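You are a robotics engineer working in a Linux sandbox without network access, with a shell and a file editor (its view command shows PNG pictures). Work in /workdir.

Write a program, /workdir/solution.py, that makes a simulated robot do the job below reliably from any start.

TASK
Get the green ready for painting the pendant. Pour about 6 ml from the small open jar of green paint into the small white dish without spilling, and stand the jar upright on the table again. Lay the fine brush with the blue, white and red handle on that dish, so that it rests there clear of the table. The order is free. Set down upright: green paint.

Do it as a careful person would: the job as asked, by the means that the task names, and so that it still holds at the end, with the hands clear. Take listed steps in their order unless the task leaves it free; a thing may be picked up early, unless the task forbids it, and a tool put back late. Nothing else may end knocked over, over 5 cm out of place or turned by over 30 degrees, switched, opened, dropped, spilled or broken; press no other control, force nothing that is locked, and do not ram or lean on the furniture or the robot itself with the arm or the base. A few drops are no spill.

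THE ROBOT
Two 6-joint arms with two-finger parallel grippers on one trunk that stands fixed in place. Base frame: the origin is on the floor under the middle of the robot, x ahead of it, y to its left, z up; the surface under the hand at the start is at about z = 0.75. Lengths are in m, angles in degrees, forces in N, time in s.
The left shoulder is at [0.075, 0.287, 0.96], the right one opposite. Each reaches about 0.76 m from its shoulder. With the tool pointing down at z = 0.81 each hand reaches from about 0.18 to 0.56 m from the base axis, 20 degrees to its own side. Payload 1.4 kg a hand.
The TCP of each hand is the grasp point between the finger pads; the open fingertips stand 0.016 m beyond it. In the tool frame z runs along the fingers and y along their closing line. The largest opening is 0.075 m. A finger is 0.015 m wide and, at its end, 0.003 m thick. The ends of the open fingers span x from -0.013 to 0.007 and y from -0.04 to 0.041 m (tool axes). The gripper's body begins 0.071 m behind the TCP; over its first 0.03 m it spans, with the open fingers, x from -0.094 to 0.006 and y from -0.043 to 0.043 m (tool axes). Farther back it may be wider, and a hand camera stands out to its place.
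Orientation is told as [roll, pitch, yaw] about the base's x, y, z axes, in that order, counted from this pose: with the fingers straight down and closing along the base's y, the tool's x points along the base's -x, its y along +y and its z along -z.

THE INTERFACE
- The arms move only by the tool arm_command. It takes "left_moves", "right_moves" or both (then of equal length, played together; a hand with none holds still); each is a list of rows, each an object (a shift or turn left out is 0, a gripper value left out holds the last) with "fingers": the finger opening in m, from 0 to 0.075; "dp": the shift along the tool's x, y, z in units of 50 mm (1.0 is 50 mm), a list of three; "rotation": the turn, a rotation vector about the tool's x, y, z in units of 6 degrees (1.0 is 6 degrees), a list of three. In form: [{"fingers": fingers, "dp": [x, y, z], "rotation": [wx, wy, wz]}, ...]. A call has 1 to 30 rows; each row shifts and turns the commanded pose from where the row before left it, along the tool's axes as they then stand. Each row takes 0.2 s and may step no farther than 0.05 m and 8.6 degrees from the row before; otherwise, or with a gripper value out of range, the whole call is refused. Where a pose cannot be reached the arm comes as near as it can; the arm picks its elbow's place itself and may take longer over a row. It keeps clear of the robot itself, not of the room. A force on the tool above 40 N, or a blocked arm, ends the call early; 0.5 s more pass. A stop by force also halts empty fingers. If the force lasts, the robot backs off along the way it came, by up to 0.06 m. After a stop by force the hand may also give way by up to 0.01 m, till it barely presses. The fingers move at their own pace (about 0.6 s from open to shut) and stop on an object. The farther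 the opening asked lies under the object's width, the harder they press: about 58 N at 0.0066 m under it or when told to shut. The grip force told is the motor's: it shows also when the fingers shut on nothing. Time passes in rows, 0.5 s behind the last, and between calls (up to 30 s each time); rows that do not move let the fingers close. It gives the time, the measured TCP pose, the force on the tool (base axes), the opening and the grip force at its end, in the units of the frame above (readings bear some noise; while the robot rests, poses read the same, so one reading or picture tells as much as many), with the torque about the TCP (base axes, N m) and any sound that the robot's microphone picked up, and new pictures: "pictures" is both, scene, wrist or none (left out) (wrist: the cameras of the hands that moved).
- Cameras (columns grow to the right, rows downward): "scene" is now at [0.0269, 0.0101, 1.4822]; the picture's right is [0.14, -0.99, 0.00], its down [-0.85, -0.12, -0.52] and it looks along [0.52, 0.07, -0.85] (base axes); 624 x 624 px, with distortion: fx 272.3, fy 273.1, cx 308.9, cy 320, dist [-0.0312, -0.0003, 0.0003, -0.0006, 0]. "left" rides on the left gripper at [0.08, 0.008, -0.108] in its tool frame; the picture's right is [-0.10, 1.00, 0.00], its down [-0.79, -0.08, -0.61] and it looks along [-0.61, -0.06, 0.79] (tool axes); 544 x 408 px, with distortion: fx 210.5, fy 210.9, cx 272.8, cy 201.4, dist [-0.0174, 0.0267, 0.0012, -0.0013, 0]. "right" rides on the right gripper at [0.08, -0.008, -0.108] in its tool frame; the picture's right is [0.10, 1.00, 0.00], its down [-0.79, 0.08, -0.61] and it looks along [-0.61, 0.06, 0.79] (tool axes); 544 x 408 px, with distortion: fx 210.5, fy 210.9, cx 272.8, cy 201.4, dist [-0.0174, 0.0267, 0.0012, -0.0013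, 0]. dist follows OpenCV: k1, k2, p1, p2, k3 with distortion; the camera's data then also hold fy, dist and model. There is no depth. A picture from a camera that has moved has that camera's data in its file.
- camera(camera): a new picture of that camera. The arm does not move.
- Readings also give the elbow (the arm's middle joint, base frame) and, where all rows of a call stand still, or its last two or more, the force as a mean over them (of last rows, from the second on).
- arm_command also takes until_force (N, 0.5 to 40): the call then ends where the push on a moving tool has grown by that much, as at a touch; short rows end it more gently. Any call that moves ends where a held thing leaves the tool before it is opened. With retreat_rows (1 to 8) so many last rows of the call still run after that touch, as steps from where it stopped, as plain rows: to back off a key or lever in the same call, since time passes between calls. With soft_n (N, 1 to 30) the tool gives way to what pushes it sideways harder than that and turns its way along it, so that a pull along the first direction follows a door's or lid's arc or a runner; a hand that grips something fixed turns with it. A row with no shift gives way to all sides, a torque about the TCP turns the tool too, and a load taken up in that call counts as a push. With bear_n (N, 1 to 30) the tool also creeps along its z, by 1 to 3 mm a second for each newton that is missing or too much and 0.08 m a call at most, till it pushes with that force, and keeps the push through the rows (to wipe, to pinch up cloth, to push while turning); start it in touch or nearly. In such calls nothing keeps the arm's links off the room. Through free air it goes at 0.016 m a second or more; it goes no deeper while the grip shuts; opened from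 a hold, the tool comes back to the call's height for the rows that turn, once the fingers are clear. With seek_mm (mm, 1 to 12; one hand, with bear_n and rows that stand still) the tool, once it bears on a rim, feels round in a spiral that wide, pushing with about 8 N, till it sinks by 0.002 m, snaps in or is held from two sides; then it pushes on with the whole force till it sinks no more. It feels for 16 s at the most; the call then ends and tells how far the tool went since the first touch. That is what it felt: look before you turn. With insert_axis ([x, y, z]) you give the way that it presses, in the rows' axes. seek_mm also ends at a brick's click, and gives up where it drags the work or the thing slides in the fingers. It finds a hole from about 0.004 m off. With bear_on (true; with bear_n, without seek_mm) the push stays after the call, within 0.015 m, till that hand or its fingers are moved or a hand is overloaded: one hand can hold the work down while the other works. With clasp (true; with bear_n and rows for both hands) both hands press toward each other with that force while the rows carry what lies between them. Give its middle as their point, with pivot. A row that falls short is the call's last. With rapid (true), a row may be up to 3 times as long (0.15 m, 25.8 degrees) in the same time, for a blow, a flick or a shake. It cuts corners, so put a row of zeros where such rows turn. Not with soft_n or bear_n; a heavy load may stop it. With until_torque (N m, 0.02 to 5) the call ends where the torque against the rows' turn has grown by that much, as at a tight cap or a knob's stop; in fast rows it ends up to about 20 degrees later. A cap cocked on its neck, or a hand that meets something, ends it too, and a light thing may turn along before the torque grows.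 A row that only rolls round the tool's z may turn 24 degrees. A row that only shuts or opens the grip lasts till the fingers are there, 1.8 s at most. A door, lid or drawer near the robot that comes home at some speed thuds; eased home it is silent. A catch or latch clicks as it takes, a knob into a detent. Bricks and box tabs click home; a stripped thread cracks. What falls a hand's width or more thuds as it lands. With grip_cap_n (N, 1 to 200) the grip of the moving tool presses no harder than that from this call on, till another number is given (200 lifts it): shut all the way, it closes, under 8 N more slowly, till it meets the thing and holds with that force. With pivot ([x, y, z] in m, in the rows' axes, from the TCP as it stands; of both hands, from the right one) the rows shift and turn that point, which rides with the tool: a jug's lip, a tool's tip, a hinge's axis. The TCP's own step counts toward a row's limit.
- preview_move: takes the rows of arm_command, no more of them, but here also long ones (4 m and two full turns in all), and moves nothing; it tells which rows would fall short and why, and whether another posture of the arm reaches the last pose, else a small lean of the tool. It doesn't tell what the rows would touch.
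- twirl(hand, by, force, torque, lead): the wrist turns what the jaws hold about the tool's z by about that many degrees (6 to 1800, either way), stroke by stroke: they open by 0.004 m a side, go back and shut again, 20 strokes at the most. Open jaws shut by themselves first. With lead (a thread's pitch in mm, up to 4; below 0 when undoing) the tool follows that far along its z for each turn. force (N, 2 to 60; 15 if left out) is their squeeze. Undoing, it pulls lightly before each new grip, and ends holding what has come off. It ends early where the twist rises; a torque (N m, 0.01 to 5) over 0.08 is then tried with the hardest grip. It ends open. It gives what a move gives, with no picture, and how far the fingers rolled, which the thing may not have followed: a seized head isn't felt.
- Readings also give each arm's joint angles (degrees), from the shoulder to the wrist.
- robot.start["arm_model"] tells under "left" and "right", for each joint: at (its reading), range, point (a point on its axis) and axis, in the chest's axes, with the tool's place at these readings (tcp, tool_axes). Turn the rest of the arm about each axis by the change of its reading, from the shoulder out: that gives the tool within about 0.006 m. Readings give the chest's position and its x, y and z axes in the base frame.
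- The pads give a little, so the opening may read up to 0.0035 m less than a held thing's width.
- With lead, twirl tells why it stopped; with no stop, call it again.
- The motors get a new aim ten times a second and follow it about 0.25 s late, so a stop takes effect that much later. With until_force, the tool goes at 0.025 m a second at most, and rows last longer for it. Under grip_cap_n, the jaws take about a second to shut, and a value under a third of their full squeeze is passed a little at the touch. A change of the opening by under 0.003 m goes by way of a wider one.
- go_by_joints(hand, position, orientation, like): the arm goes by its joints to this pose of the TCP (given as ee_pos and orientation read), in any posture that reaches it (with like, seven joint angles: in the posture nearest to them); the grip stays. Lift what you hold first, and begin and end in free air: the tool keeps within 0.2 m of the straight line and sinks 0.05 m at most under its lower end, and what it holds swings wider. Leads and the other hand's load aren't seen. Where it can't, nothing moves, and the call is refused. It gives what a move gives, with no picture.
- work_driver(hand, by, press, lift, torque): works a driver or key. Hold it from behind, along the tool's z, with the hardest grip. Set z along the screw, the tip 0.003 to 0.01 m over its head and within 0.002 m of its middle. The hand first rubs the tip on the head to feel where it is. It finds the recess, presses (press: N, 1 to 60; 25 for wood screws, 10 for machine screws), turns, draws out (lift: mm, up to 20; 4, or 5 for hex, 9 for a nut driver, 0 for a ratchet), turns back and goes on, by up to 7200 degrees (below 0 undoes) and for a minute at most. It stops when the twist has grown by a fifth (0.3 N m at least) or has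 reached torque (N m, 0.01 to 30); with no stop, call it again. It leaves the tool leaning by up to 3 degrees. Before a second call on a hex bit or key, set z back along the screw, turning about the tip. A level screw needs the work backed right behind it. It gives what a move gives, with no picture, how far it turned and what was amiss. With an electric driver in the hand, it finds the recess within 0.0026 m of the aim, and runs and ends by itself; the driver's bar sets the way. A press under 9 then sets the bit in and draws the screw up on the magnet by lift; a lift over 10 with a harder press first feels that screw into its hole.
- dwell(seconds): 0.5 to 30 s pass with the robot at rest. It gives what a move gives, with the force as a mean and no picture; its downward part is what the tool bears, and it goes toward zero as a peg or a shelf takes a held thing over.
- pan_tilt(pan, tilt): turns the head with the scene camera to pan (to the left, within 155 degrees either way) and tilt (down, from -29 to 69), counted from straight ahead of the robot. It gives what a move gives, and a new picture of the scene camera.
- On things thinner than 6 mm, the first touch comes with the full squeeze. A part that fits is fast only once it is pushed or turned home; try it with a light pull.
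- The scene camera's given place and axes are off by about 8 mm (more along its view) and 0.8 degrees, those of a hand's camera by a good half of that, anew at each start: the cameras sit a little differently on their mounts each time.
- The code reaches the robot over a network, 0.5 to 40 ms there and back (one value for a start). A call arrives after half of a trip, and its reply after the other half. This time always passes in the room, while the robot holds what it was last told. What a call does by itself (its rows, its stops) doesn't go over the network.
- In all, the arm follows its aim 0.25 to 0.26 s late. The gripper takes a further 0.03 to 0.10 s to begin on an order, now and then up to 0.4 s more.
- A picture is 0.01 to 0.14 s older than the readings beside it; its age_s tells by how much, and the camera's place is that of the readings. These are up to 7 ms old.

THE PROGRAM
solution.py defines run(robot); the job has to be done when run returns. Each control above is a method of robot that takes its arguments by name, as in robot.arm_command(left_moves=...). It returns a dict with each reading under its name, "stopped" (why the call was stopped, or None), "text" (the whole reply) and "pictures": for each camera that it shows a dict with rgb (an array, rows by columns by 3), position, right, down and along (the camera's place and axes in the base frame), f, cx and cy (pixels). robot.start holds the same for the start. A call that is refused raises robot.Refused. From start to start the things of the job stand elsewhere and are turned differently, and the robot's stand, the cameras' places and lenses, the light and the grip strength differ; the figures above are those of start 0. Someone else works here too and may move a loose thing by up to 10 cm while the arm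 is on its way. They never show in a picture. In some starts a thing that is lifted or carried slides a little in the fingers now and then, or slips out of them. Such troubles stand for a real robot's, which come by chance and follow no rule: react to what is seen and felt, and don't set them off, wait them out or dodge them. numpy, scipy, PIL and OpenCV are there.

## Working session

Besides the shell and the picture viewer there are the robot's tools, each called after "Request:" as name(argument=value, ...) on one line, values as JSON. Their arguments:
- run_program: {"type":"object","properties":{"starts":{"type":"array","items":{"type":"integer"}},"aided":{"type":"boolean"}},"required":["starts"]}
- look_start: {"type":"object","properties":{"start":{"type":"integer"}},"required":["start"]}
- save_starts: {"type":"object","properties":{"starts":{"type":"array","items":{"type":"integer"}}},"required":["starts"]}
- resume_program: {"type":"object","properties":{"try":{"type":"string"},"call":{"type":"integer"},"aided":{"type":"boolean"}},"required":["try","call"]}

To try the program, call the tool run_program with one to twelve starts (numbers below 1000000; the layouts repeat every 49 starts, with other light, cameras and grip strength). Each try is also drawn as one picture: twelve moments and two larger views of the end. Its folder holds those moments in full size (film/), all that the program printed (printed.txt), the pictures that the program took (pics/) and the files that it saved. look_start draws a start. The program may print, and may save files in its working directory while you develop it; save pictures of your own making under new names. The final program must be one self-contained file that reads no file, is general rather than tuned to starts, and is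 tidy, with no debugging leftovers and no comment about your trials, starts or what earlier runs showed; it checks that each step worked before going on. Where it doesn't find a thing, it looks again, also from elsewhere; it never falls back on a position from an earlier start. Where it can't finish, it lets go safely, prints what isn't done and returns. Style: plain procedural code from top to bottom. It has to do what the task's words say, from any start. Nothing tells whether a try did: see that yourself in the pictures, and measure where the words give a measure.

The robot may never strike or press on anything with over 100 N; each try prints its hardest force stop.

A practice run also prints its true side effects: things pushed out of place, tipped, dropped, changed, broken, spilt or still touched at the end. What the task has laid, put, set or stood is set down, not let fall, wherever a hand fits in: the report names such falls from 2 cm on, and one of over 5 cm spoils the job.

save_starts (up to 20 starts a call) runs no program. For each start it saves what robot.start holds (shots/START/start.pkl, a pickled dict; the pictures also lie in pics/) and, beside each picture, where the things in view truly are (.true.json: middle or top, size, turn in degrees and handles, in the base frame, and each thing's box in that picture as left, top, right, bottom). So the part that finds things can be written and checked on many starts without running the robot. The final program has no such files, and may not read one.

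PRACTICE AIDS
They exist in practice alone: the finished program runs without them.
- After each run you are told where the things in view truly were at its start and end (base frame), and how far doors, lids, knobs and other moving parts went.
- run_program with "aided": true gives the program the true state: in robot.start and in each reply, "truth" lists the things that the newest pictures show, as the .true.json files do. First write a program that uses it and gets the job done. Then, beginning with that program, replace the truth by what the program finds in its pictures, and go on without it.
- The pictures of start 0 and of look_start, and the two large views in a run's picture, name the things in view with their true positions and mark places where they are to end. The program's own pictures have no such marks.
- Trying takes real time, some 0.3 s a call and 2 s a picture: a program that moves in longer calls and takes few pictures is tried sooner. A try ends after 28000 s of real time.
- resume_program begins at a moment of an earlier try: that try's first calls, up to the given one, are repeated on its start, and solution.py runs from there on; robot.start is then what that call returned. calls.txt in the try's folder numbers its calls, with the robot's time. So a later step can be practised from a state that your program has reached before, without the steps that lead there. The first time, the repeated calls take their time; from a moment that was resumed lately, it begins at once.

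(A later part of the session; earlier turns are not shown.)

```bash
cd /workdir; cat src/a_head.py src/b_geom.py src/e_move.py
```

```text
"""Pour about 6 ml of green paint into the dish, stand the jar up again, lay the fine brush on the dish.

The head camera finds the things roughly; the hands' cameras then guide every grip and release.
Lengths are in m, angles in degrees. A pose is [x, y, z, yaw, lean, roll]: the fingers lean from
straight down toward the yaw, and the roll tips them sideways.
"""
from itertools import product
from types import SimpleNamespace

import cv2
import numpy as np
from scipy import ndimage
from scipy.optimize import minimize
from scipy.spatial.transform import Rotation

UP = np.array([0.0, 0.0, 1.0])
TRIES = 7

# The things of the job.
TABLE_Z = 0.75
WORK_MIDDLE, WORK_HALF = np.array([0.47, 0.0, TABLE_Z]), (0.4, 0.6)
MAP_CELL = 0.003
DISH_RADIUS = 0.0435
RIM_Z = TABLE_Z + 0.026
JAR_HEIGHT = 0.037
JAR_Z = TABLE_Z + JAR_HEIGHT / 2
JAR_LIP = np.array([0.012, 0.0, JAR_HEIGHT / 2])
JAR_PROFILE = ((0.0025, 0.0143), (0.004, 0.015), (0.0245, 0.015), (0.0275, 0.0124), (0.037, 0.0122))  # z, radius
BRUSH_RADIUS = 0.0025
BRUSH_BANDS = np.array([(-0.092, -0.040), (-0.032, 0.025), (0.034, 0.066)])  # red, white, blue; from the middle
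RESTING_GAP = 0.033  # farthest from the dish's middle that the brush's middle rests safely

# The paint is thick: how much leaves the jar depends on how far it is tilted, not on for how long.
POUR_TILTS = (111.0, 118.0)  # for 6 ml, and for topping up
PLANNED_TILT = 114.0  # that a way of pouring has to reach
POOL_AREA = 1350.0  # mm2 that 6 ml cover in the dish
WATCH_TILT = 50.0  # the camera sees the dish past the jar
BRIM_TILT = 66.0  # the paint is about to run
SLIDE_LIMIT = 0.005

# Ways of pouring, the best first: the roll of the left wrist, the tilt at which it begins to roll,
# and how far short of a distant dish the jar stays at first.
WAYS = ((-100, 0, 0), (100, 0, 0), (-110, 0, 0.025), (110, 0, 0.025), (-113, 0, 0.055), (113, 0, 0.055),
        (-85, 0, 0), (70, 35, 0), (45, 35, 0), (25, 35, 0))

# The hands; points are in tool axes.
SIDE = {"left": 1, "right": -1}
TOOL_DOWN = np.diag([-1.0, 1.0, -1.0])
FINGER_TIP = np.array([0.0, 0.0, 0.016])
FINGER_CORNER = np.array([0.0065, 0.0, 0.016])
BODY_CORNER = np.array([-0.094, 0.0, -0.071])
CAMERA = np.array([0.08, 0.0, -0.108])
CAMERA_RADIUS = 0.022
WRIST = np.array([-0.044, 0.0, -0.166])
FINGER_ROOT = ((-0.07, 0.0, -0.071), (0.0065, 0.0, -0.071), (0.0065, 0.033, -0.071))
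FINGER_OUTLINE = ((-0.032, 0.0007, -0.02), (-0.0075, 0.0007, 0.016), (0.0065, 0.0007, 0.016),
                  (0.0065, 0.0028, 0.016), (0.0065, 0.0075, -0.011), (0.0065, 0.0196, -0.04))  # y from the pad
JAR_LEANS = (35, 43, 48, 52, 55, 58, 61)
POURING_LEAN = 54  # leaning farther reaches farther, but holds the jar too high up for pouring
FAR = 0.5  # beyond this from its shoulder the arm's length limits a grip, within it the robot's body
TRAVEL_Z = TABLE_Z + 0.11
TOUCH_STEP = 0.003

# The arms stand on a plate that overhangs the table; this is its upper front edge.
PLATE_X, PLATE_Z = 0.166, 0.852

# Grips on the brush, the best first: how far the hand leans along the brush, and how far it tips about it.
BRUSH_GRIPS = ((0, 0), (12, 0), (6, 0), (24, 0), (-12, 0), (-20, 0),
               *product((0, -12), (8, -8)), *product((0, -12, 24), (15, -15)))
BRUSH_MARGINS = (0.025, 0.012, 0.0)  # reach to spare round a place seen from the head
CLOSE_MARGINS = (0.007, 0.0)  # and round a place seen from the hand
BRUSH_OPENING = 0.022


# ---------------------------------------------------------------- geometry

def unit(vector):
    return np.asarray(vector, float) / np.linalg.norm(vector)


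def heading(yaw):
    return np.array([np.cos(np.radians(yaw)), np.sin(np.radians(yaw)), 0.0])


def yaw_of(vector):
    return float(np.degrees(np.arctan2(vector[1], vector[0])))


def wrap(angle):
    return (angle + 180.0) % 360.0 - 180.0


def gap(a, b):
    """Distance between points as seen from above."""
    return np.hypot(a[..., 0] - b[..., 0], a[..., 1] - b[..., 1])


def at_height(point, z):
    return np.array([point[0], point[1], z, *point[3:]])


def axes_of(pose):
    return Rotation.from_euler("xyz", [pose[5], -pose[4], pose[3]], degrees=True).as_matrix() @ TOOL_DOWN


def from_tool(pose, point):
    return pose[:3] + axes_of(pose) @ point


def to_tool(pose, point):
    return axes_of(pose).T @ (point - pose[:3])


def moved(pose, shift):
    return pose + np.array([*shift, 0, 0, 0])


def backed(pose, distance):
    return moved(pose, -distance * axes_of(pose)[:, 2])


def pose_with(point, place, yaw, lean=0.0, roll=0.0):
    """The pose that has a point of the tool at a place."""
    pose = np.array([*place, yaw, lean, roll])
    return moved(pose, -axes_of(pose) @ point)


def project(picture, points):
    """Pixels (column, row) of points."""
    axes = np.array([picture["right"], picture["down"], picture["along"]])
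    local = (np.asarray(points, float) - picture["position"]) @ axes.T
    depth = np.maximum(local[..., 2], 1e-3)
    x, y = np.clip(local[..., 0] / depth, -2, 2), np.clip(local[..., 1] / depth, -2, 2)
    k1, k2, p1, p2, k3 = picture.get("dist", np.zeros(5))
    r2 = x * x + y * y
    radial = 1 + r2 * (k1 + r2 * (k2 + r2 * k3))
    u = x * radial + 2 * p1 * x * y + p2 * (r2 + 2 * x * x)
    v = y * radial + 2 * p2 * x * y + p1 * (r2 + 2 * y * y)
    return np.stack([picture["f"] * u + picture["cx"], picture.get("fy", picture["f"]) * v + picture["cy"]], -1)


def seen_on(picture, point, z):
    """The point at a height that lies on the same line of sight."""
    sight = point - picture["position"]
    return point + sight * (z - point[2]) / sight[2]


def sample(image, pixels, border=cv2.BORDER_REPLICATE):
    """Image values at a two-dimensional array of pixels."""
    return cv2.remap(image, pixels.astype(np.float32), None, cv2.INTER_LINEAR, borderMode=border)


def level_grid(middle, half, cell):
    """Points of a level plane: rows run along x, columns along y."""
    x, y = np.meshgrid(np.arange(-half[0], half[0], cell), np.arange(-half[1], half[1], cell), indexing="ij")
    return np.stack([x, y, 0 * x], -1) + middle


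def top_view(picture, grid, border=cv2.BORDER_REPLICATE):
    return sample(picture["rgb"].astype(np.float32), project(picture, grid), border)


def blank(image, pixels):
    """Set the image to zero within the hull of some pixels."""
    cv2.fillConvexPoly(image, cv2.convexHull(np.int32(np.round(pixels))), 0)


def shifted(image, offset):
    """The image read at an offset of (rows, columns)."""
    matrix = np.float32([[1, 0, -offset[1]], [0, 1, -offset[0]]])
    return cv2.warpAffine(image, matrix, image.shape[1::-1], borderMode=cv2.BORDER_REPLICATE)


# ---------------------------------------------------------------- moving

class Setback(Exception):
    """A step did not work; the scene has to be looked at afresh."""


def measured(job, hand):
    roll, pitch, yaw = job.reading[hand + "_orientation"]
    return np.array([*job.reading[hand + "_ee_pos"], yaw, -pitch, roll])


def shoulder(job, hand):
    return np.array(job.robot.start["arm_model"][hand]["point"][0]) + job.robot.start["chest position"]


def outward(job, hand, point):
    """Yaw from a shoulder toward a point."""
    return yaw_of(point[:3] - shoulder(job, hand))


def swing(job, hand, start, goal, spacing=0.15):
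    """Poses that lead on from a start to a goal round the shoulder, so that they stay within reach."""
    centre = shoulder(job, hand)
    ends = []
    for pose in (start, goal):
        out = outward(job, hand, pose)
        ends.append([out, gap(pose, centre), pose[2], wrap(pose[3] - out), pose[4], pose[5]])
    count = int(np.max(np.abs(np.subtract(*ends)) / [100, 1, 1, 200, 200, 200]) / spacing) + 1
    return [np.array([*at_height(centre + heading(out) * radius, z), out + twist, lean, roll])
            for out, radius, z, twist, lean, roll in np.linspace(*ends, count + 1)[1:]]


def rows_through(job, hand, poses, stride, turn):
    """Rows that lead the commanded pose through poses, by at most a stride and a turn each."""
    rows = []
    for pose, goal in zip([job.command[hand], *poses], poses):
        shift = to_tool(pose, goal[:3])
        rotation = Rotation.from_matrix(axes_of(pose).T @ axes_of(goal)).as_rotvec()
        count = int(max(np.linalg.norm(shift) / stride, np.degrees(np.linalg.norm(rotation)) / turn)) + 1
        for index in range(count):
            step = Rotation.from_rotvec(-rotation * index / count).apply(shift) / count
            rows.append({"dp": (step / 0.05).tolist(), "rotation": (np.degrees(rotation) / count / 6).tolist()})
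    return rows


def in_reach(job, hand, poses, spare=0.01):
    """Whether an arm can go through poses, with some length to spare."""
    poses = [moved(pose, spare * heading(outward(job, hand, pose))) for pose in poses]
    rows = rows_through(job, hand, swing(job, hand, job.command[hand], poses[0]) + poses[1:], 1.0, 180)
    return "every row is in reach" in job.robot.preview_move(**{hand + "_moves": rows})["text"]


def has_leeway(job, hand, poses, margin):
    """Whether poses stay in reach if they turn out farther, nearer, or closer to the trunk by a margin."""
    toward_trunk = [moved(pose, -margin * heading(0)) for pose in poses]
    return (in_reach(job, hand, poses, margin) and in_reach(job, hand, poses, -margin)
            and in_reach(job, hand, toward_trunk, 0))


def clears_plate(pose, margin):
    """Whether the hand's camera keeps off the robot's plate."""
    camera = from_tool(pose, CAMERA)
    return np.hypot(max(camera[0] - margin - PLATE_X, 0), max(camera[2] - PLATE_Z, 0)) > CAMERA_RADIUS + 0.012


def send_rows(job, hand, rows, **options):
    """Play rows, check that the hand still has what it held, and tell whether they ran to their end."""
    job.reading = job.robot.arm_command(**{hand + "_moves": rows}, **options)
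    lost = job.held and job.held.hand == hand and job.reading[hand + "_width"] < 0.5 * job.held.width
    cut_short = job.reading["stopped"] or "out of reach" in job.reading["text"]
    if lost or cut_short:
        job.command[hand] = measured(job, hand)
    if lost:
        name, job.held = job.held.name, None
        raise Setback(f"the {name} has left the fingers")
    return not cut_short


def move(job, hand, poses, stride=0.01, turn=5.0):
    """Lead a tool through poses; tell whether it got there."""
    rows = rows_through(job, hand, poses, stride, turn)
    for first in range(0, len(rows), 30):
        if not send_rows(job, hand, rows[first:first + 30]):
            return False
    job.command[hand] = poses[-1]
    return True


def swing_to(job, hand, pose, stride=0.03):
    for _ in range(2):
        if move(job, hand, swing(job, hand, job.command[hand], pose), stride, 7):
            return
    raise Setback(f"the {hand} arm did not get where it was sent")


def nudge(job, hand, shift):
    return move(job, hand, [moved(job.command[hand], shift)])


def reach_for(job, hand, pose):
    """Move slowly to a pose, or as near to it as leaves the elbow a little bent."""
    for short in np.arange(0, 0.03, 0.002):
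        goal = moved(pose, -short * heading(outward(job, hand, pose)))
        if in_reach(job, hand, [goal], 0.004):
            move(job, hand, [goal], 0.004)
            return
    raise Setback(f"the {hand} arm does not reach so far")


def set_fingers(job, hand, opening):
    send_rows(job, hand, [{"fingers": opening}] * 3)
    return job.reading[hand + "_width"]


def lower_to_touch(job, hand):
    """Lower a tool in small steps till it stops following, and ease off till it barely presses."""
    heights, stalled = [measured(job, hand)[2]], 0
    for _ in range(22):
        if not nudge(job, hand, -TOUCH_STEP * UP) and job.reading["stopped"]:
            return
        heights.append(measured(job, hand)[2])
        stalled = stalled + 1 if heights[-2] - heights[-1] < 0.6 * TOUCH_STEP else 0
        push = job.reading[hand + "_ft_force"][2]
        steps = 2 if push > 5 else 3 if push > 2.5 else 5
        if len(heights) > steps and heights[-1 - steps] - heights[-1] < 0.6 * TOUCH_STEP:
            nudge(job, hand, max(stalled - 2, 1) * TOUCH_STEP * UP)
            return
    raise Setback(f"the {hand} hand met nothing on its way down")


def clear_of_hand(picture, pose, opening):
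    """The inner pixels of a hand's picture that its fingers and body leave free."""
    clear = np.pad(np.ones(picture["rgb"][1:-1, 1:-1].shape[:2], np.uint8), 1)
    finger = np.array(FINGER_OUTLINE + FINGER_ROOT) + [0, opening / 2, 0]
    body = np.array([[x, y, z] for x in (BODY_CORNER[0], FINGER_CORNER[0]) for y in (-0.06, 0.06)
                     for z in (BODY_CORNER[2], CAMERA[2] - 0.02)])
    for part in (finger, finger * [1, -1, 1], body):
        blank(clear, project(picture, pose[:3] + part @ axes_of(pose).T))
    return clear


def hand_picture(job, hand):
    send_rows(job, hand, [{"dp": [0, 0, 0]}], pictures="wrist")
    picture, pose = dict(job.reading["pictures"][hand]), measured(job, hand)
    picture["position"] = picture["position"] + axes_of(pose) @ job.camera_shift[hand]
    picture["clear"] = clear_of_hand(picture, pose, job.reading[hand + "_width"])
    return picture


def rise(job, hand):
    """Lift a hand out from among the things on the table, a little toward where the arm has most room."""
    for _ in range(3):
        pose = job.command[hand]
        if pose[2] > TRAVEL_Z - 0.03:
            return
        outward_by = np.interp(gap(pose, shoulder(job, hand)), [0.4, 0.7], [0.01, -0.03])
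        move(job, hand, [at_height(moved(pose, outward_by * heading(outward(job, hand, pose))), TRAVEL_Z - 0.02)])
    raise Setback(f"the {hand} hand cannot be lifted")


def park(job, hand):
    """Raise a hand and swing it aside, out of the head camera's view of the work."""
    rest = np.array([0.34, 0.44 * SIDE[hand], TABLE_Z + 0.27, 0, 50, 0])
    if np.linalg.norm(job.command[hand][:3] - rest[:3]) > 0.02:
        rise(job, hand)
        swing_to(job, hand, rest, 0.04)
        job.command[hand] = measured(job, hand)


def calibrate_camera(job, hand):
    """Find where a hand's camera sits on its mount, from the open fingers in its picture."""
    pose = measured(job, hand)
    picture = hand_picture(job, hand)
    picture["position"] = to_tool(pose, picture["position"])
    for key in ("right", "down", "along"):
        picture[key] = axes_of(pose).T @ picture[key]
    shift, quality = fit_fingers(picture, job.reading[hand + "_width"])
    LOG("camera", hand, shift, quality)
    if quality > 0.3 and np.linalg.norm(shift) < 0.02:
        job.camera_shift[hand] = shift


# ---------------------------------------------------------------- looking over the table

def views(job):
    """Pictures of the table, first from the head and then from the hands."""
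    for pan, tilt in ((0, 60), (20, 50), (-20, 69)):
        job.reading = job.robot.pan_tilt(pan=pan, tilt=tilt)
        yield job.reading["pictures"]["scene"]
    for (x, y, height, lean), hand in product(((0.32, 0.14, 0.2, -15), (0.42, 0.08, 0.25, 20)), reversed(SIDE)):
        set_fingers(job, hand, 0.075)
        swing_to(job, hand, np.array([x, y * SIDE[hand], TABLE_Z + height, 0, lean, 0]))
        picture = hand_picture(job, hand)
        del picture["clear"]  # in so wide a search, nothing behind the hand counts as possibly there
        park(job, hand)
        yield picture


def survey(job, needed):
    """Clear the view and find the dish, and with it the brush, or the jar and the free parts of the table."""
    for hand in SIDE:
        park(job, hand)
    seen = job.seen = dict.fromkeys(("dish", "jar", "brush"))
    for picture in views(job):
        if seen["dish"] is None:
            seen["dish"] = search_dish(picture, at_height(WORK_MIDDLE, RIM_Z), WORK_HALF)
        if seen["dish"] is None:
            continue
        if needed == "brush":
            seen["brush"] = search_brush(picture, WORK_MIDDLE, WORK_HALF, seen["dish"])
        else:
            seen["jar"] = search_jar(picture, WORK_MIDDLE, WORK_HALF, seen["dish"])
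        if seen["jar"] is not None:
            job.room = free_room(picture, job.grid, seen["jar"])
        if seen[needed] is not None:
            return picture
    raise Setback("cannot find the " + ("dish" if seen["dish"] is None else needed))


def room_at(job, point):
    return job.room.flat[gap(job.grid, point).argmin()]
```

```bash
cd /workdir; cat src/f_jar.py
```

```text
# ---------------------------------------------------------------- taking the jar and standing it up

def jar_grip(jar, yaw, lean):
    """The pose that holds the jar as low down as the camera under the hand allows."""
    foot = jar - UP * JAR_HEIGHT / 2
    depth = np.interp(lean, [52, 58], [0.006, 0.002])
    pose = pose_with(FINGER_CORNER, foot + 0.005 * UP + depth * heading(yaw), yaw, lean)
    clearance = CAMERA_RADIUS + np.interp(lean, [55, 62], [0.005, 0])
    return moved(pose, UP * max(0, foot[2] + clearance - from_tool(pose, CAMERA)[2]))


def facing_pose(jar, yaw, lean):
    return at_height(backed(jar_grip(jar, yaw, lean), 0.1), TRAVEL_Z - 0.01)


def crowding(job, pose):
    """How badly the fingers and the camera crowd other things at a pose near the table."""
    tips = [from_tool(pose, FINGER_TIP + [0, side * 0.033, 0]) for side in (1, -1)]
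    cost = sum(max(0, 0.02 - room_at(job, tip)) for tip in tips) * 60
    for distance in (0, 0.03):
        camera = from_tool(backed(pose, distance), CAMERA)
        if camera[2] - CAMERA_RADIUS < RIM_Z + 0.012:
            cost += max(0, 0.03 - room_at(job, camera)) * 10
            cost += max(0, DISH_RADIUS + 0.055 - gap(camera, job.seen["dish"])) * 300
    return cost


def can_grip(job, hand, jar, twist, lean):
    """Whether a hand can come from before the jar to a grip on it, with some room to spare."""
    yaw = outward(job, hand, jar) + twist
    path = [facing_pose(jar, yaw, lean), backed(jar_grip(jar, yaw, lean), 0.06), jar_grip(jar, yaw, lean)]
    if gap(jar, shoulder(job, hand)) > FAR:
        return in_reach(job, hand, path, 0.015 if twist else np.interp(lean, [48, 58, 61], [0.015, 0.01, -0.02]))
    return all(clears_plate(pose, 0.015) for pose in path) and has_leeway(job, hand, path, 0.02)


def choose_grip(job, hand, jar, liked):
    """(yaw, lean) of the least crowded grip on the jar that is in reach, near a liked twist; or None."""
    out = outward(job, hand, jar)
    leans, twists = JAR_LEANS[:3], range(-75, 76, 15)
    if gap(jar, shoulder(job, hand)) > FAR:
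        leans, twists = [lean for lean in JAR_LEANS if can_grip(job, hand, jar, 0, lean)], range(-45, 46, 15)
    grips = []
    for twist, lean in product(twists, leans):
        cost = abs(twist - liked) / 100 + abs(lean - 43) / 30 + 2 * (lean > POURING_LEAN)
        grips.append((cost + crowding(job, jar_grip(jar, out + twist, lean)), twist, lean))
    for cost, twist, lean in sorted(grips):
        if cost < 6 and can_grip(job, hand, jar, twist, lean):
            LOG("grip", hand, twist, lean, cost)
            return out + twist, lean
    return None


def look_at_jar(job, hand, guess, search, least=0.35):
    jar, quality = fit_jar(hand_picture(job, hand), guess, UP, search)
    LOG("fit_jar", jar, quality, "truth", TRUTH("green paint jar"))
    if quality < least or abs(jar[2] - JAR_Z) > 0.03:
        raise Setback("the jar is not standing where it was expected")
    return jar


def look_at_held_jar(job):
    """Measure where the jar sits in the fingers, and how far it has slid."""
    held = job.held
    picture = hand_picture(job, held.hand)
    pose = measured(job, held.hand)
    jar, quality = fit_jar(picture, from_tool(pose, held.middle), axes_of(pose) @ held.axis, 0.018)
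    if quality > 0.45:
        shift, sight = to_tool(pose, jar) - held.middle, unit(held.middle - CAMERA)
        held.slid += shift - sight * (shift @ sight)
        held.middle += shift
    LOG("held jar", to_tool(pose, jar), quality, np.linalg.norm(held.slid), "truth", TRUTH("green paint jar"))
    blank(picture["clear"], jar_outline(picture, from_tool(pose, held.middle), axes_of(pose) @ held.axis))
    return picture


def has_slid(job):
    return np.linalg.norm(job.held.slid) > SLIDE_LIMIT


def carrying_pose(job, pose):
    """The pose at the least height at which the held jar and the camera pass over what lies there."""
    jar, camera = from_tool(pose, job.held.middle), from_tool(pose, CAMERA)
    near_dish = (DISH_RADIUS + 0.06, DISH_RADIUS + 0.11)
    jar_z = job.held.stood[2] + max(np.interp(room_at(job, jar), [0.03, 0.05], [0.028, 0.02]),
                                    np.interp(gap(jar, job.seen["dish"]), near_dish, [0.044, 0]))
    camera_z = TABLE_Z + CAMERA_RADIUS + np.interp(gap(camera, job.seen["dish"]), near_dish, [0.044, 0.025])
    return moved(pose, UP * max(jar_z - jar[2], camera_z - camera[2]))


def carry_jar(job, goal):
    """Carry the upright jar low, so that a slip does little harm, and look at it after each short leg."""
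    hand, had_slid = job.held.hand, has_slid(job)
    path = [job.command[hand], *swing(job, hand, job.command[hand], goal, 0.02)]
    for first in range(0, len(path) - 1, 3):
        sag = np.clip(job.command[hand][2] - measured(job, hand)[2], 0, 0.02)
        stride = np.interp(max(gap(pose, shoulder(job, hand)) for pose in path[first:first + 4]),
                           [0.62, 0.7], [0.015, 0.005])
        move(job, hand, [moved(carrying_pose(job, pose), sag * UP) for pose in path[first:first + 4]], stride)
        look_at_held_jar(job)
        if has_slid(job) and not had_slid:
            raise Setback("the jar has slid in the fingers")


def face_jar(job, hand, grip):
    """Bring an open hand before the jar and find the jar with its camera."""
    set_fingers(job, hand, 0.065)
    swing_to(job, hand, facing_pose(job.seen["jar"], *grip))
    return look_at_jar(job, hand, job.seen["jar"], 0.036, 0.45)


def close_in(job, hand, jar, yaw, lean):
    """Bring the open fingers round the jar, looking at it after each move; tell where it is."""
    move(job, hand, [facing_pose(jar, yaw, lean), backed(jar_grip(jar, yaw, lean), 0.04)])
    jar = look_at_jar(job, hand, jar, 0.015)
    most_lean = JAR_LEANS[-1] if gap(jar, shoulder(job, hand)) > FAR else lean
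    lift = 0.0
    for attempt in range(6):
        while lean < most_lean and not in_reach(job, hand, [jar_grip(jar, yaw, lean)]):
            lean += 1
        if attempt and job.reading[hand + "_ft_force"][2] > 3:  # a fingertip drags on the table
            lift = min(lift + 0.004, 0.007)
        goal = moved(jar_grip(jar, yaw, lean), lift * UP)
        miss = (goal - measured(job, hand))[:3]
        # Drawing back makes the soft arm sink, so a grip that is a little deep is left so.
        miss -= np.clip(miss @ heading(yaw), -0.004, 0) * heading(yaw)
        LOG("miss", miss, lean)
        if np.linalg.norm(miss) < 0.002 + 0.001 * attempt:
            return jar
        reach_for(job, hand, np.array([*job.command[hand][:3] + miss, *goal[3:]]))
        jar = jar + (look_at_jar(job, hand, jar, 0.012) - jar) / (1 + attempt / 2)
    raise Setback("the fingers did not get round the jar")


def take_jar(job, hand, grip):
    """Grip the jar and lift it a little."""
    jar = face_jar(job, hand, grip)
    grip = choose_grip(job, hand, jar, grip[0] - outward(job, hand, job.seen["jar"])) or grip
    jar = close_in(job, hand, jar, *grip)
    width = set_fingers(job, hand, 0.0)
    if not 0.018 < width < 0.034:
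        raise Setback("the fingers did not close on the jar")
    pose = measured(job, hand)
    job.held = SimpleNamespace(name="jar", hand=hand, width=width, taken=pose, lean=pose[4], stood=jar,
                               middle=to_tool(pose, jar) * [1, 0, 1], axis=axes_of(pose).T @ UP, slid=np.zeros(3))
    if job.home is None:
        job.home = jar
    # The head's map of the table is off by as much as its place for the jar was.
    job.room = shifted(job.room, (job.seen["jar"] - jar) / MAP_CELL)
    LOG("GRIP", width, job.reading[hand + "_grasp_force"], job.held.middle, pose[4])
    reach_for(job, hand, moved(pose, 0.03 * UP - 0.008 * heading(pose[3])))
    look_at_held_jar(job)


def spot_costs(job, goal, hands):
    """For each point of the table, how bad a place it is for the jar.

    A good one is free, in easy reach of some hands, and beside a goal rather than before it. It lies
    roughly between the dish and the jar's first place, where the table surely does not end.
    """
    grid, dish = job.grid, job.seen["dish"]
    detour = gap(grid, dish) + gap(grid, job.home) - gap(dish, job.home)
    cost = gap(grid, goal) + 2 * np.maximum(0, detour - 0.12) + 5 * np.maximum(0, 0.14 - gap(grid, dish))
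    if has_slid(job):
        return cost + 10 * np.maximum(0, 0.04 - job.room)
    for hand in hands:
        cost += 5 * np.maximum(0, np.abs(gap(grid, shoulder(job, hand)) - 0.48) - 0.13)
    return cost + 10 * np.maximum(0, 0.05 - job.room) + np.maximum(0, goal[0] - grid[..., 0])


def standing_pose(job, takers):
    """The pose that stands the held jar at or near its first place; a jar that has slid goes no farther."""
    held = job.held
    goal = from_tool(job.command[held.hand], held.middle) if has_slid(job) else job.home
    put_back = pose_with(held.middle, held.stood, *held.taken[3:])
    if gap(held.stood, goal) < 0.03 and room_at(job, held.stood) > 0 and (has_slid(job) or not takers):
        return put_back
    cost = spot_costs(job, goal, {held.hand, *takers})
    for _ in range(40):
        spot = at_height(job.grid.reshape(-1, 3)[cost.argmin()], held.stood[2])
        for twist in (0, 20, -20, 40, -40):
            pose = pose_with(held.middle, spot, outward(job, held.hand, spot) + twist, held.lean)
            if crowding(job, pose) < 1 and in_reach(job, held.hand, [backed(pose, 0.06), pose]):
                LOG("stand at", spot, twist, cost.min(), room_at(job, spot))
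                return pose
        cost[gap(job.grid, spot) < 0.025] = np.inf
    return put_back


def lower_jar(job, takers):
    """Carry the held jar to a free spot and lower it till it touches; tell where it is then."""
    held, hand = job.held, job.held.hand
    pose = standing_pose(job, takers)
    if gap(pose, job.command[hand]) > 0.03:
        carry_jar(job, pose)
    move(job, hand, [at_height(pose, min(pose[2] + 0.016, job.command[hand][2]))])
    lower_to_touch(job, hand)
    LOG("STAND", from_tool(measured(job, hand), held.middle), "dz", from_tool(measured(job, hand), held.middle)[2] - held.stood[2])
    return from_tool(measured(job, hand), held.middle)


def stand_jar(job, takers=()):
    """Set the held jar down on the bare table, let go, draw back and see that it stands.

    The takers are the hands that are to pick it up again.
    """
    hand = job.held.hand
    jar = lower_jar(job, takers)
    if jar[2] > job.held.stood[2] + 0.004:  # something lies under it
        job.room = np.minimum(job.room, gap(job.grid, jar) - 0.025)
        nudge(job, hand, 0.03 * UP)
        jar = lower_jar(job, takers)
    set_fingers(job, hand, 0.06)
    job.held = None
    rise(job, hand)
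    look_at_jar(job, hand, jar, 0.015)


# ---------------------------------------------------------------- pouring

def pouring_pose(job, held, dish, way, tilt):
    """The pose that holds the jar tilted forward, its lip over the dish once paint can run.

    The jar tips across the arm's plane, where the wrist has the range for it.
    """
    roll, roll_from, short = way
    centre, out, lean = shoulder(job, held.hand), outward(job, held.hand, dish), held.lean - tilt
    radius = max(gap(dish, centre) - np.interp(tilt, [50, 72], [short, 0]), np.interp(tilt, [20, 60], [0.39, 0.2]))
    place = at_height(centre + radius * heading(out), dish[2] + np.interp(tilt, [0, 45, 70], [0.065, 0.06, 0.035]))
    lip = held.middle + axes_of([0, 0, 0, 0, held.lean, 0]).T @ JAR_LIP
    wrist_ahead = from_tool(pose_with(lip, np.zeros(3), 0, lean), WRIST)[0]
    roll = np.interp(tilt, [roll_from, 45 + roll_from / 2], [0, SIDE[held.hand] * roll])
    twist = yaw_of(heading(roll) * [np.cos(np.radians(lean)), 1, 0])
    twist += np.degrees(np.arcsin(np.clip(wrist_ahead * heading(twist)[1] / radius, -1, 1)))
    pose = pose_with(lip, place, out + twist, lean)
    return moved(pose, UP * max(0, dish[2] + 0.005 - from_tool(pose, BODY_CORNER)[2]))


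def tilting_path(job, held, dish, way, first, last):
    tilts = np.linspace(first, last, int(abs(last - first) / 10) + 2)
    return [pouring_pose(job, held, dish, way, tilt) for tilt in tilts]


def watching_pose(job, held, dish, way):
    """A pose from which the hand's camera sees the dish past the jar."""
    pose = pouring_pose(job, held, dish, way, WATCH_TILT)
    return moved(pose, 0.02 * UP + 0.05 * heading(pose[3]))


def choose_way(job, held, dish):
    """The best way of pouring that is in reach, with a margin if it can be; or None."""
    for margins in ((0.01, -0.015), (0,)):
        for way in WAYS:
            path = tilting_path(job, held, dish, way, 0, WATCH_TILT) + [watching_pose(job, held, dish, way)]
            path += tilting_path(job, held, dish, way, WATCH_TILT, PLANNED_TILT)
            if all(in_reach(job, held.hand, path, margin) for margin in margins):
                LOG("way", held.hand, way, margins)
                return way
    return None


def look_at_dish(job, picture):
    """Note where the dish is in a hand's picture, and tell how far that is from where it was last seen."""
    expected = job.seen["dish"]
    rough = search_dish(picture, expected, (0.14, 0.14), 0.15)
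    dish, quality = fit_dish(picture, expected if rough is None else rough)
    LOG("fit_dish", dish, quality, np.degrees(DEBUG["slope"]), "truth", TRUTH("mixing dish"))
    if quality < 0.4 or abs(dish[2] - RIM_Z) > 0.03:
        raise Setback("the dish is not where it was expected")
    job.seen["dish"] = dish
    return gap(dish, expected)


def tilt_jar(job, dish, way, goal, turn=5.5):
    held = job.held
    for _ in range(2):
        path = tilting_path(job, held, dish, way, held.lean - job.command[held.hand][4], goal)
        if move(job, held.hand, path, 0.012, turn):
            return


def watch_dish(job, way):
    """Look at the dish past the half-tilted jar, note where it is, and tell the area of the paint in it."""
    move(job, job.held.hand, [watching_pose(job, job.held, job.seen["dish"], way)])
    picture = look_at_held_jar(job)
    look_at_dish(job, picture)
    LOG("AREA", paint_area(picture, job.seen["dish"]))
    return paint_area(picture, job.seen["dish"])


def bring_over_dish(job):
    """Bring the jar, half tilted, over the dish; tell the way to pour and the area of the paint there."""
    held = job.held
    for _ in range(3):
        expected = job.seen["dish"]
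        carry_jar(job, pouring_pose(job, held, expected, WAYS[0], 0))
        way = choose_way(job, held, expected)
        if way is None:
            break
        tilt_jar(job, expected, way, WATCH_TILT)
        pool = watch_dish(job, way)
        path = tilting_path(job, held, job.seen["dish"], way, WATCH_TILT, PLANNED_TILT)
        if gap(job.seen["dish"], expected) < 0.04 and in_reach(job, held.hand, path, 0):
            return way, pool
        tilt_jar(job, expected, way, 0)
    raise Setback(f"the {held.hand} arm cannot pour where the dish stands")


def ready_to_pour(job):
    """Whether, at a last look, the dish is still under the jar and the jar has kept its place in the fingers."""
    dish, quality = fit_dish(look_at_held_jar(job), job.seen["dish"])
    LOG("BRIM", dish - job.seen["dish"], quality)
    return quality > 0.3 and gap(dish, job.seen["dish"]) < 0.015 and not has_slid(job)


def pour(job):
    """Pour from the held jar till the pool in the dish is as large as it should be."""
    way, pool = bring_over_dish(job)
    for tilt in POUR_TILTS:
        if pool > 0.88 * POOL_AREA or has_slid(job):
            break
        tilt_jar(job, job.seen["dish"], way, BRIM_TILT)
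        if not ready_to_pour(job):
            break
        tilt_jar(job, job.seen["dish"], way, tilt, 2.2)
        job.reading = job.robot.dwell(seconds=5)
        LOG("POUR", job.held.lean, job.held.lean - measured(job, job.held.hand)[4], hand_picture(job, job.held.hand) and TRUTH("green paint jar"), TRUTH("mixing dish"))
        tilt_jar(job, job.seen["dish"], way, WATCH_TILT)
        job.reading = job.robot.dwell(seconds=3)
        pool = watch_dish(job, way)
    tilt_jar(job, job.seen["dish"], way, 0)
    if pool < 0.6 * POOL_AREA:
        raise Setback("too little paint is in the dish")


def pouring_hands(job):
    """The hands that can pour where the dish stands, the nearer one first."""
    jar, dish = job.seen["jar"], job.seen["dish"]
    middle = to_tool(jar_grip(jar, 0, 45), jar)
    hands = sorted(SIDE, key=lambda hand: gap(dish, shoulder(job, hand)))
    return [hand for hand in hands if choose_way(job, SimpleNamespace(hand=hand, lean=45, middle=middle), dish)]


def choose_hand(job, pourers):
    """A hand and its grip on the jar: one that can go on to pour, else the one that reaches the jar best."""
    liked = (0, 15, -15, 30, -30)[job.attempt % 5]  # a new attempt comes from a new side
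    grips = {}
    for hand in dict.fromkeys([*pourers, *SIDE]):
        grip = choose_grip(job, hand, job.seen["jar"], liked)
        if grip and hand in pourers and grip[1] < POURING_LEAN:
            return hand, grip
        if grip:
            grips[hand] = grip
    if not grips:
        raise Setback("no arm reaches the jar")
    return min(grips.items(), key=lambda entry: gap(job.seen["jar"], shoulder(job, entry[0])))


def do_pouring(job):
    """Take the jar and pour; a jar that is too far off for that is first stood nearer."""
    for _ in range(3):
        survey(job, "jar")
        pourers = pouring_hands(job)
        if not pourers:
            raise Setback("no arm can pour where the dish stands")
        hand, grip = choose_hand(job, pourers)
        take_jar(job, hand, grip)
        if hand in pourers and job.held.lean < POURING_LEAN + 1 and job.held.width > 0.025 and not has_slid(job):
            pour(job)
            return
        stand_jar(job, [hand if hand in pourers else pourers[0]])
    raise Setback("no hand got a hold on the jar that is fit for pouring")


def do_standing(job):
    """Stand the jar up; if it is out of the hand already, see that it stands."""
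    if job.held:
        stand_jar(job)
    else:
        survey(job, "jar")
        face_jar(job, *choose_hand(job, []))
```

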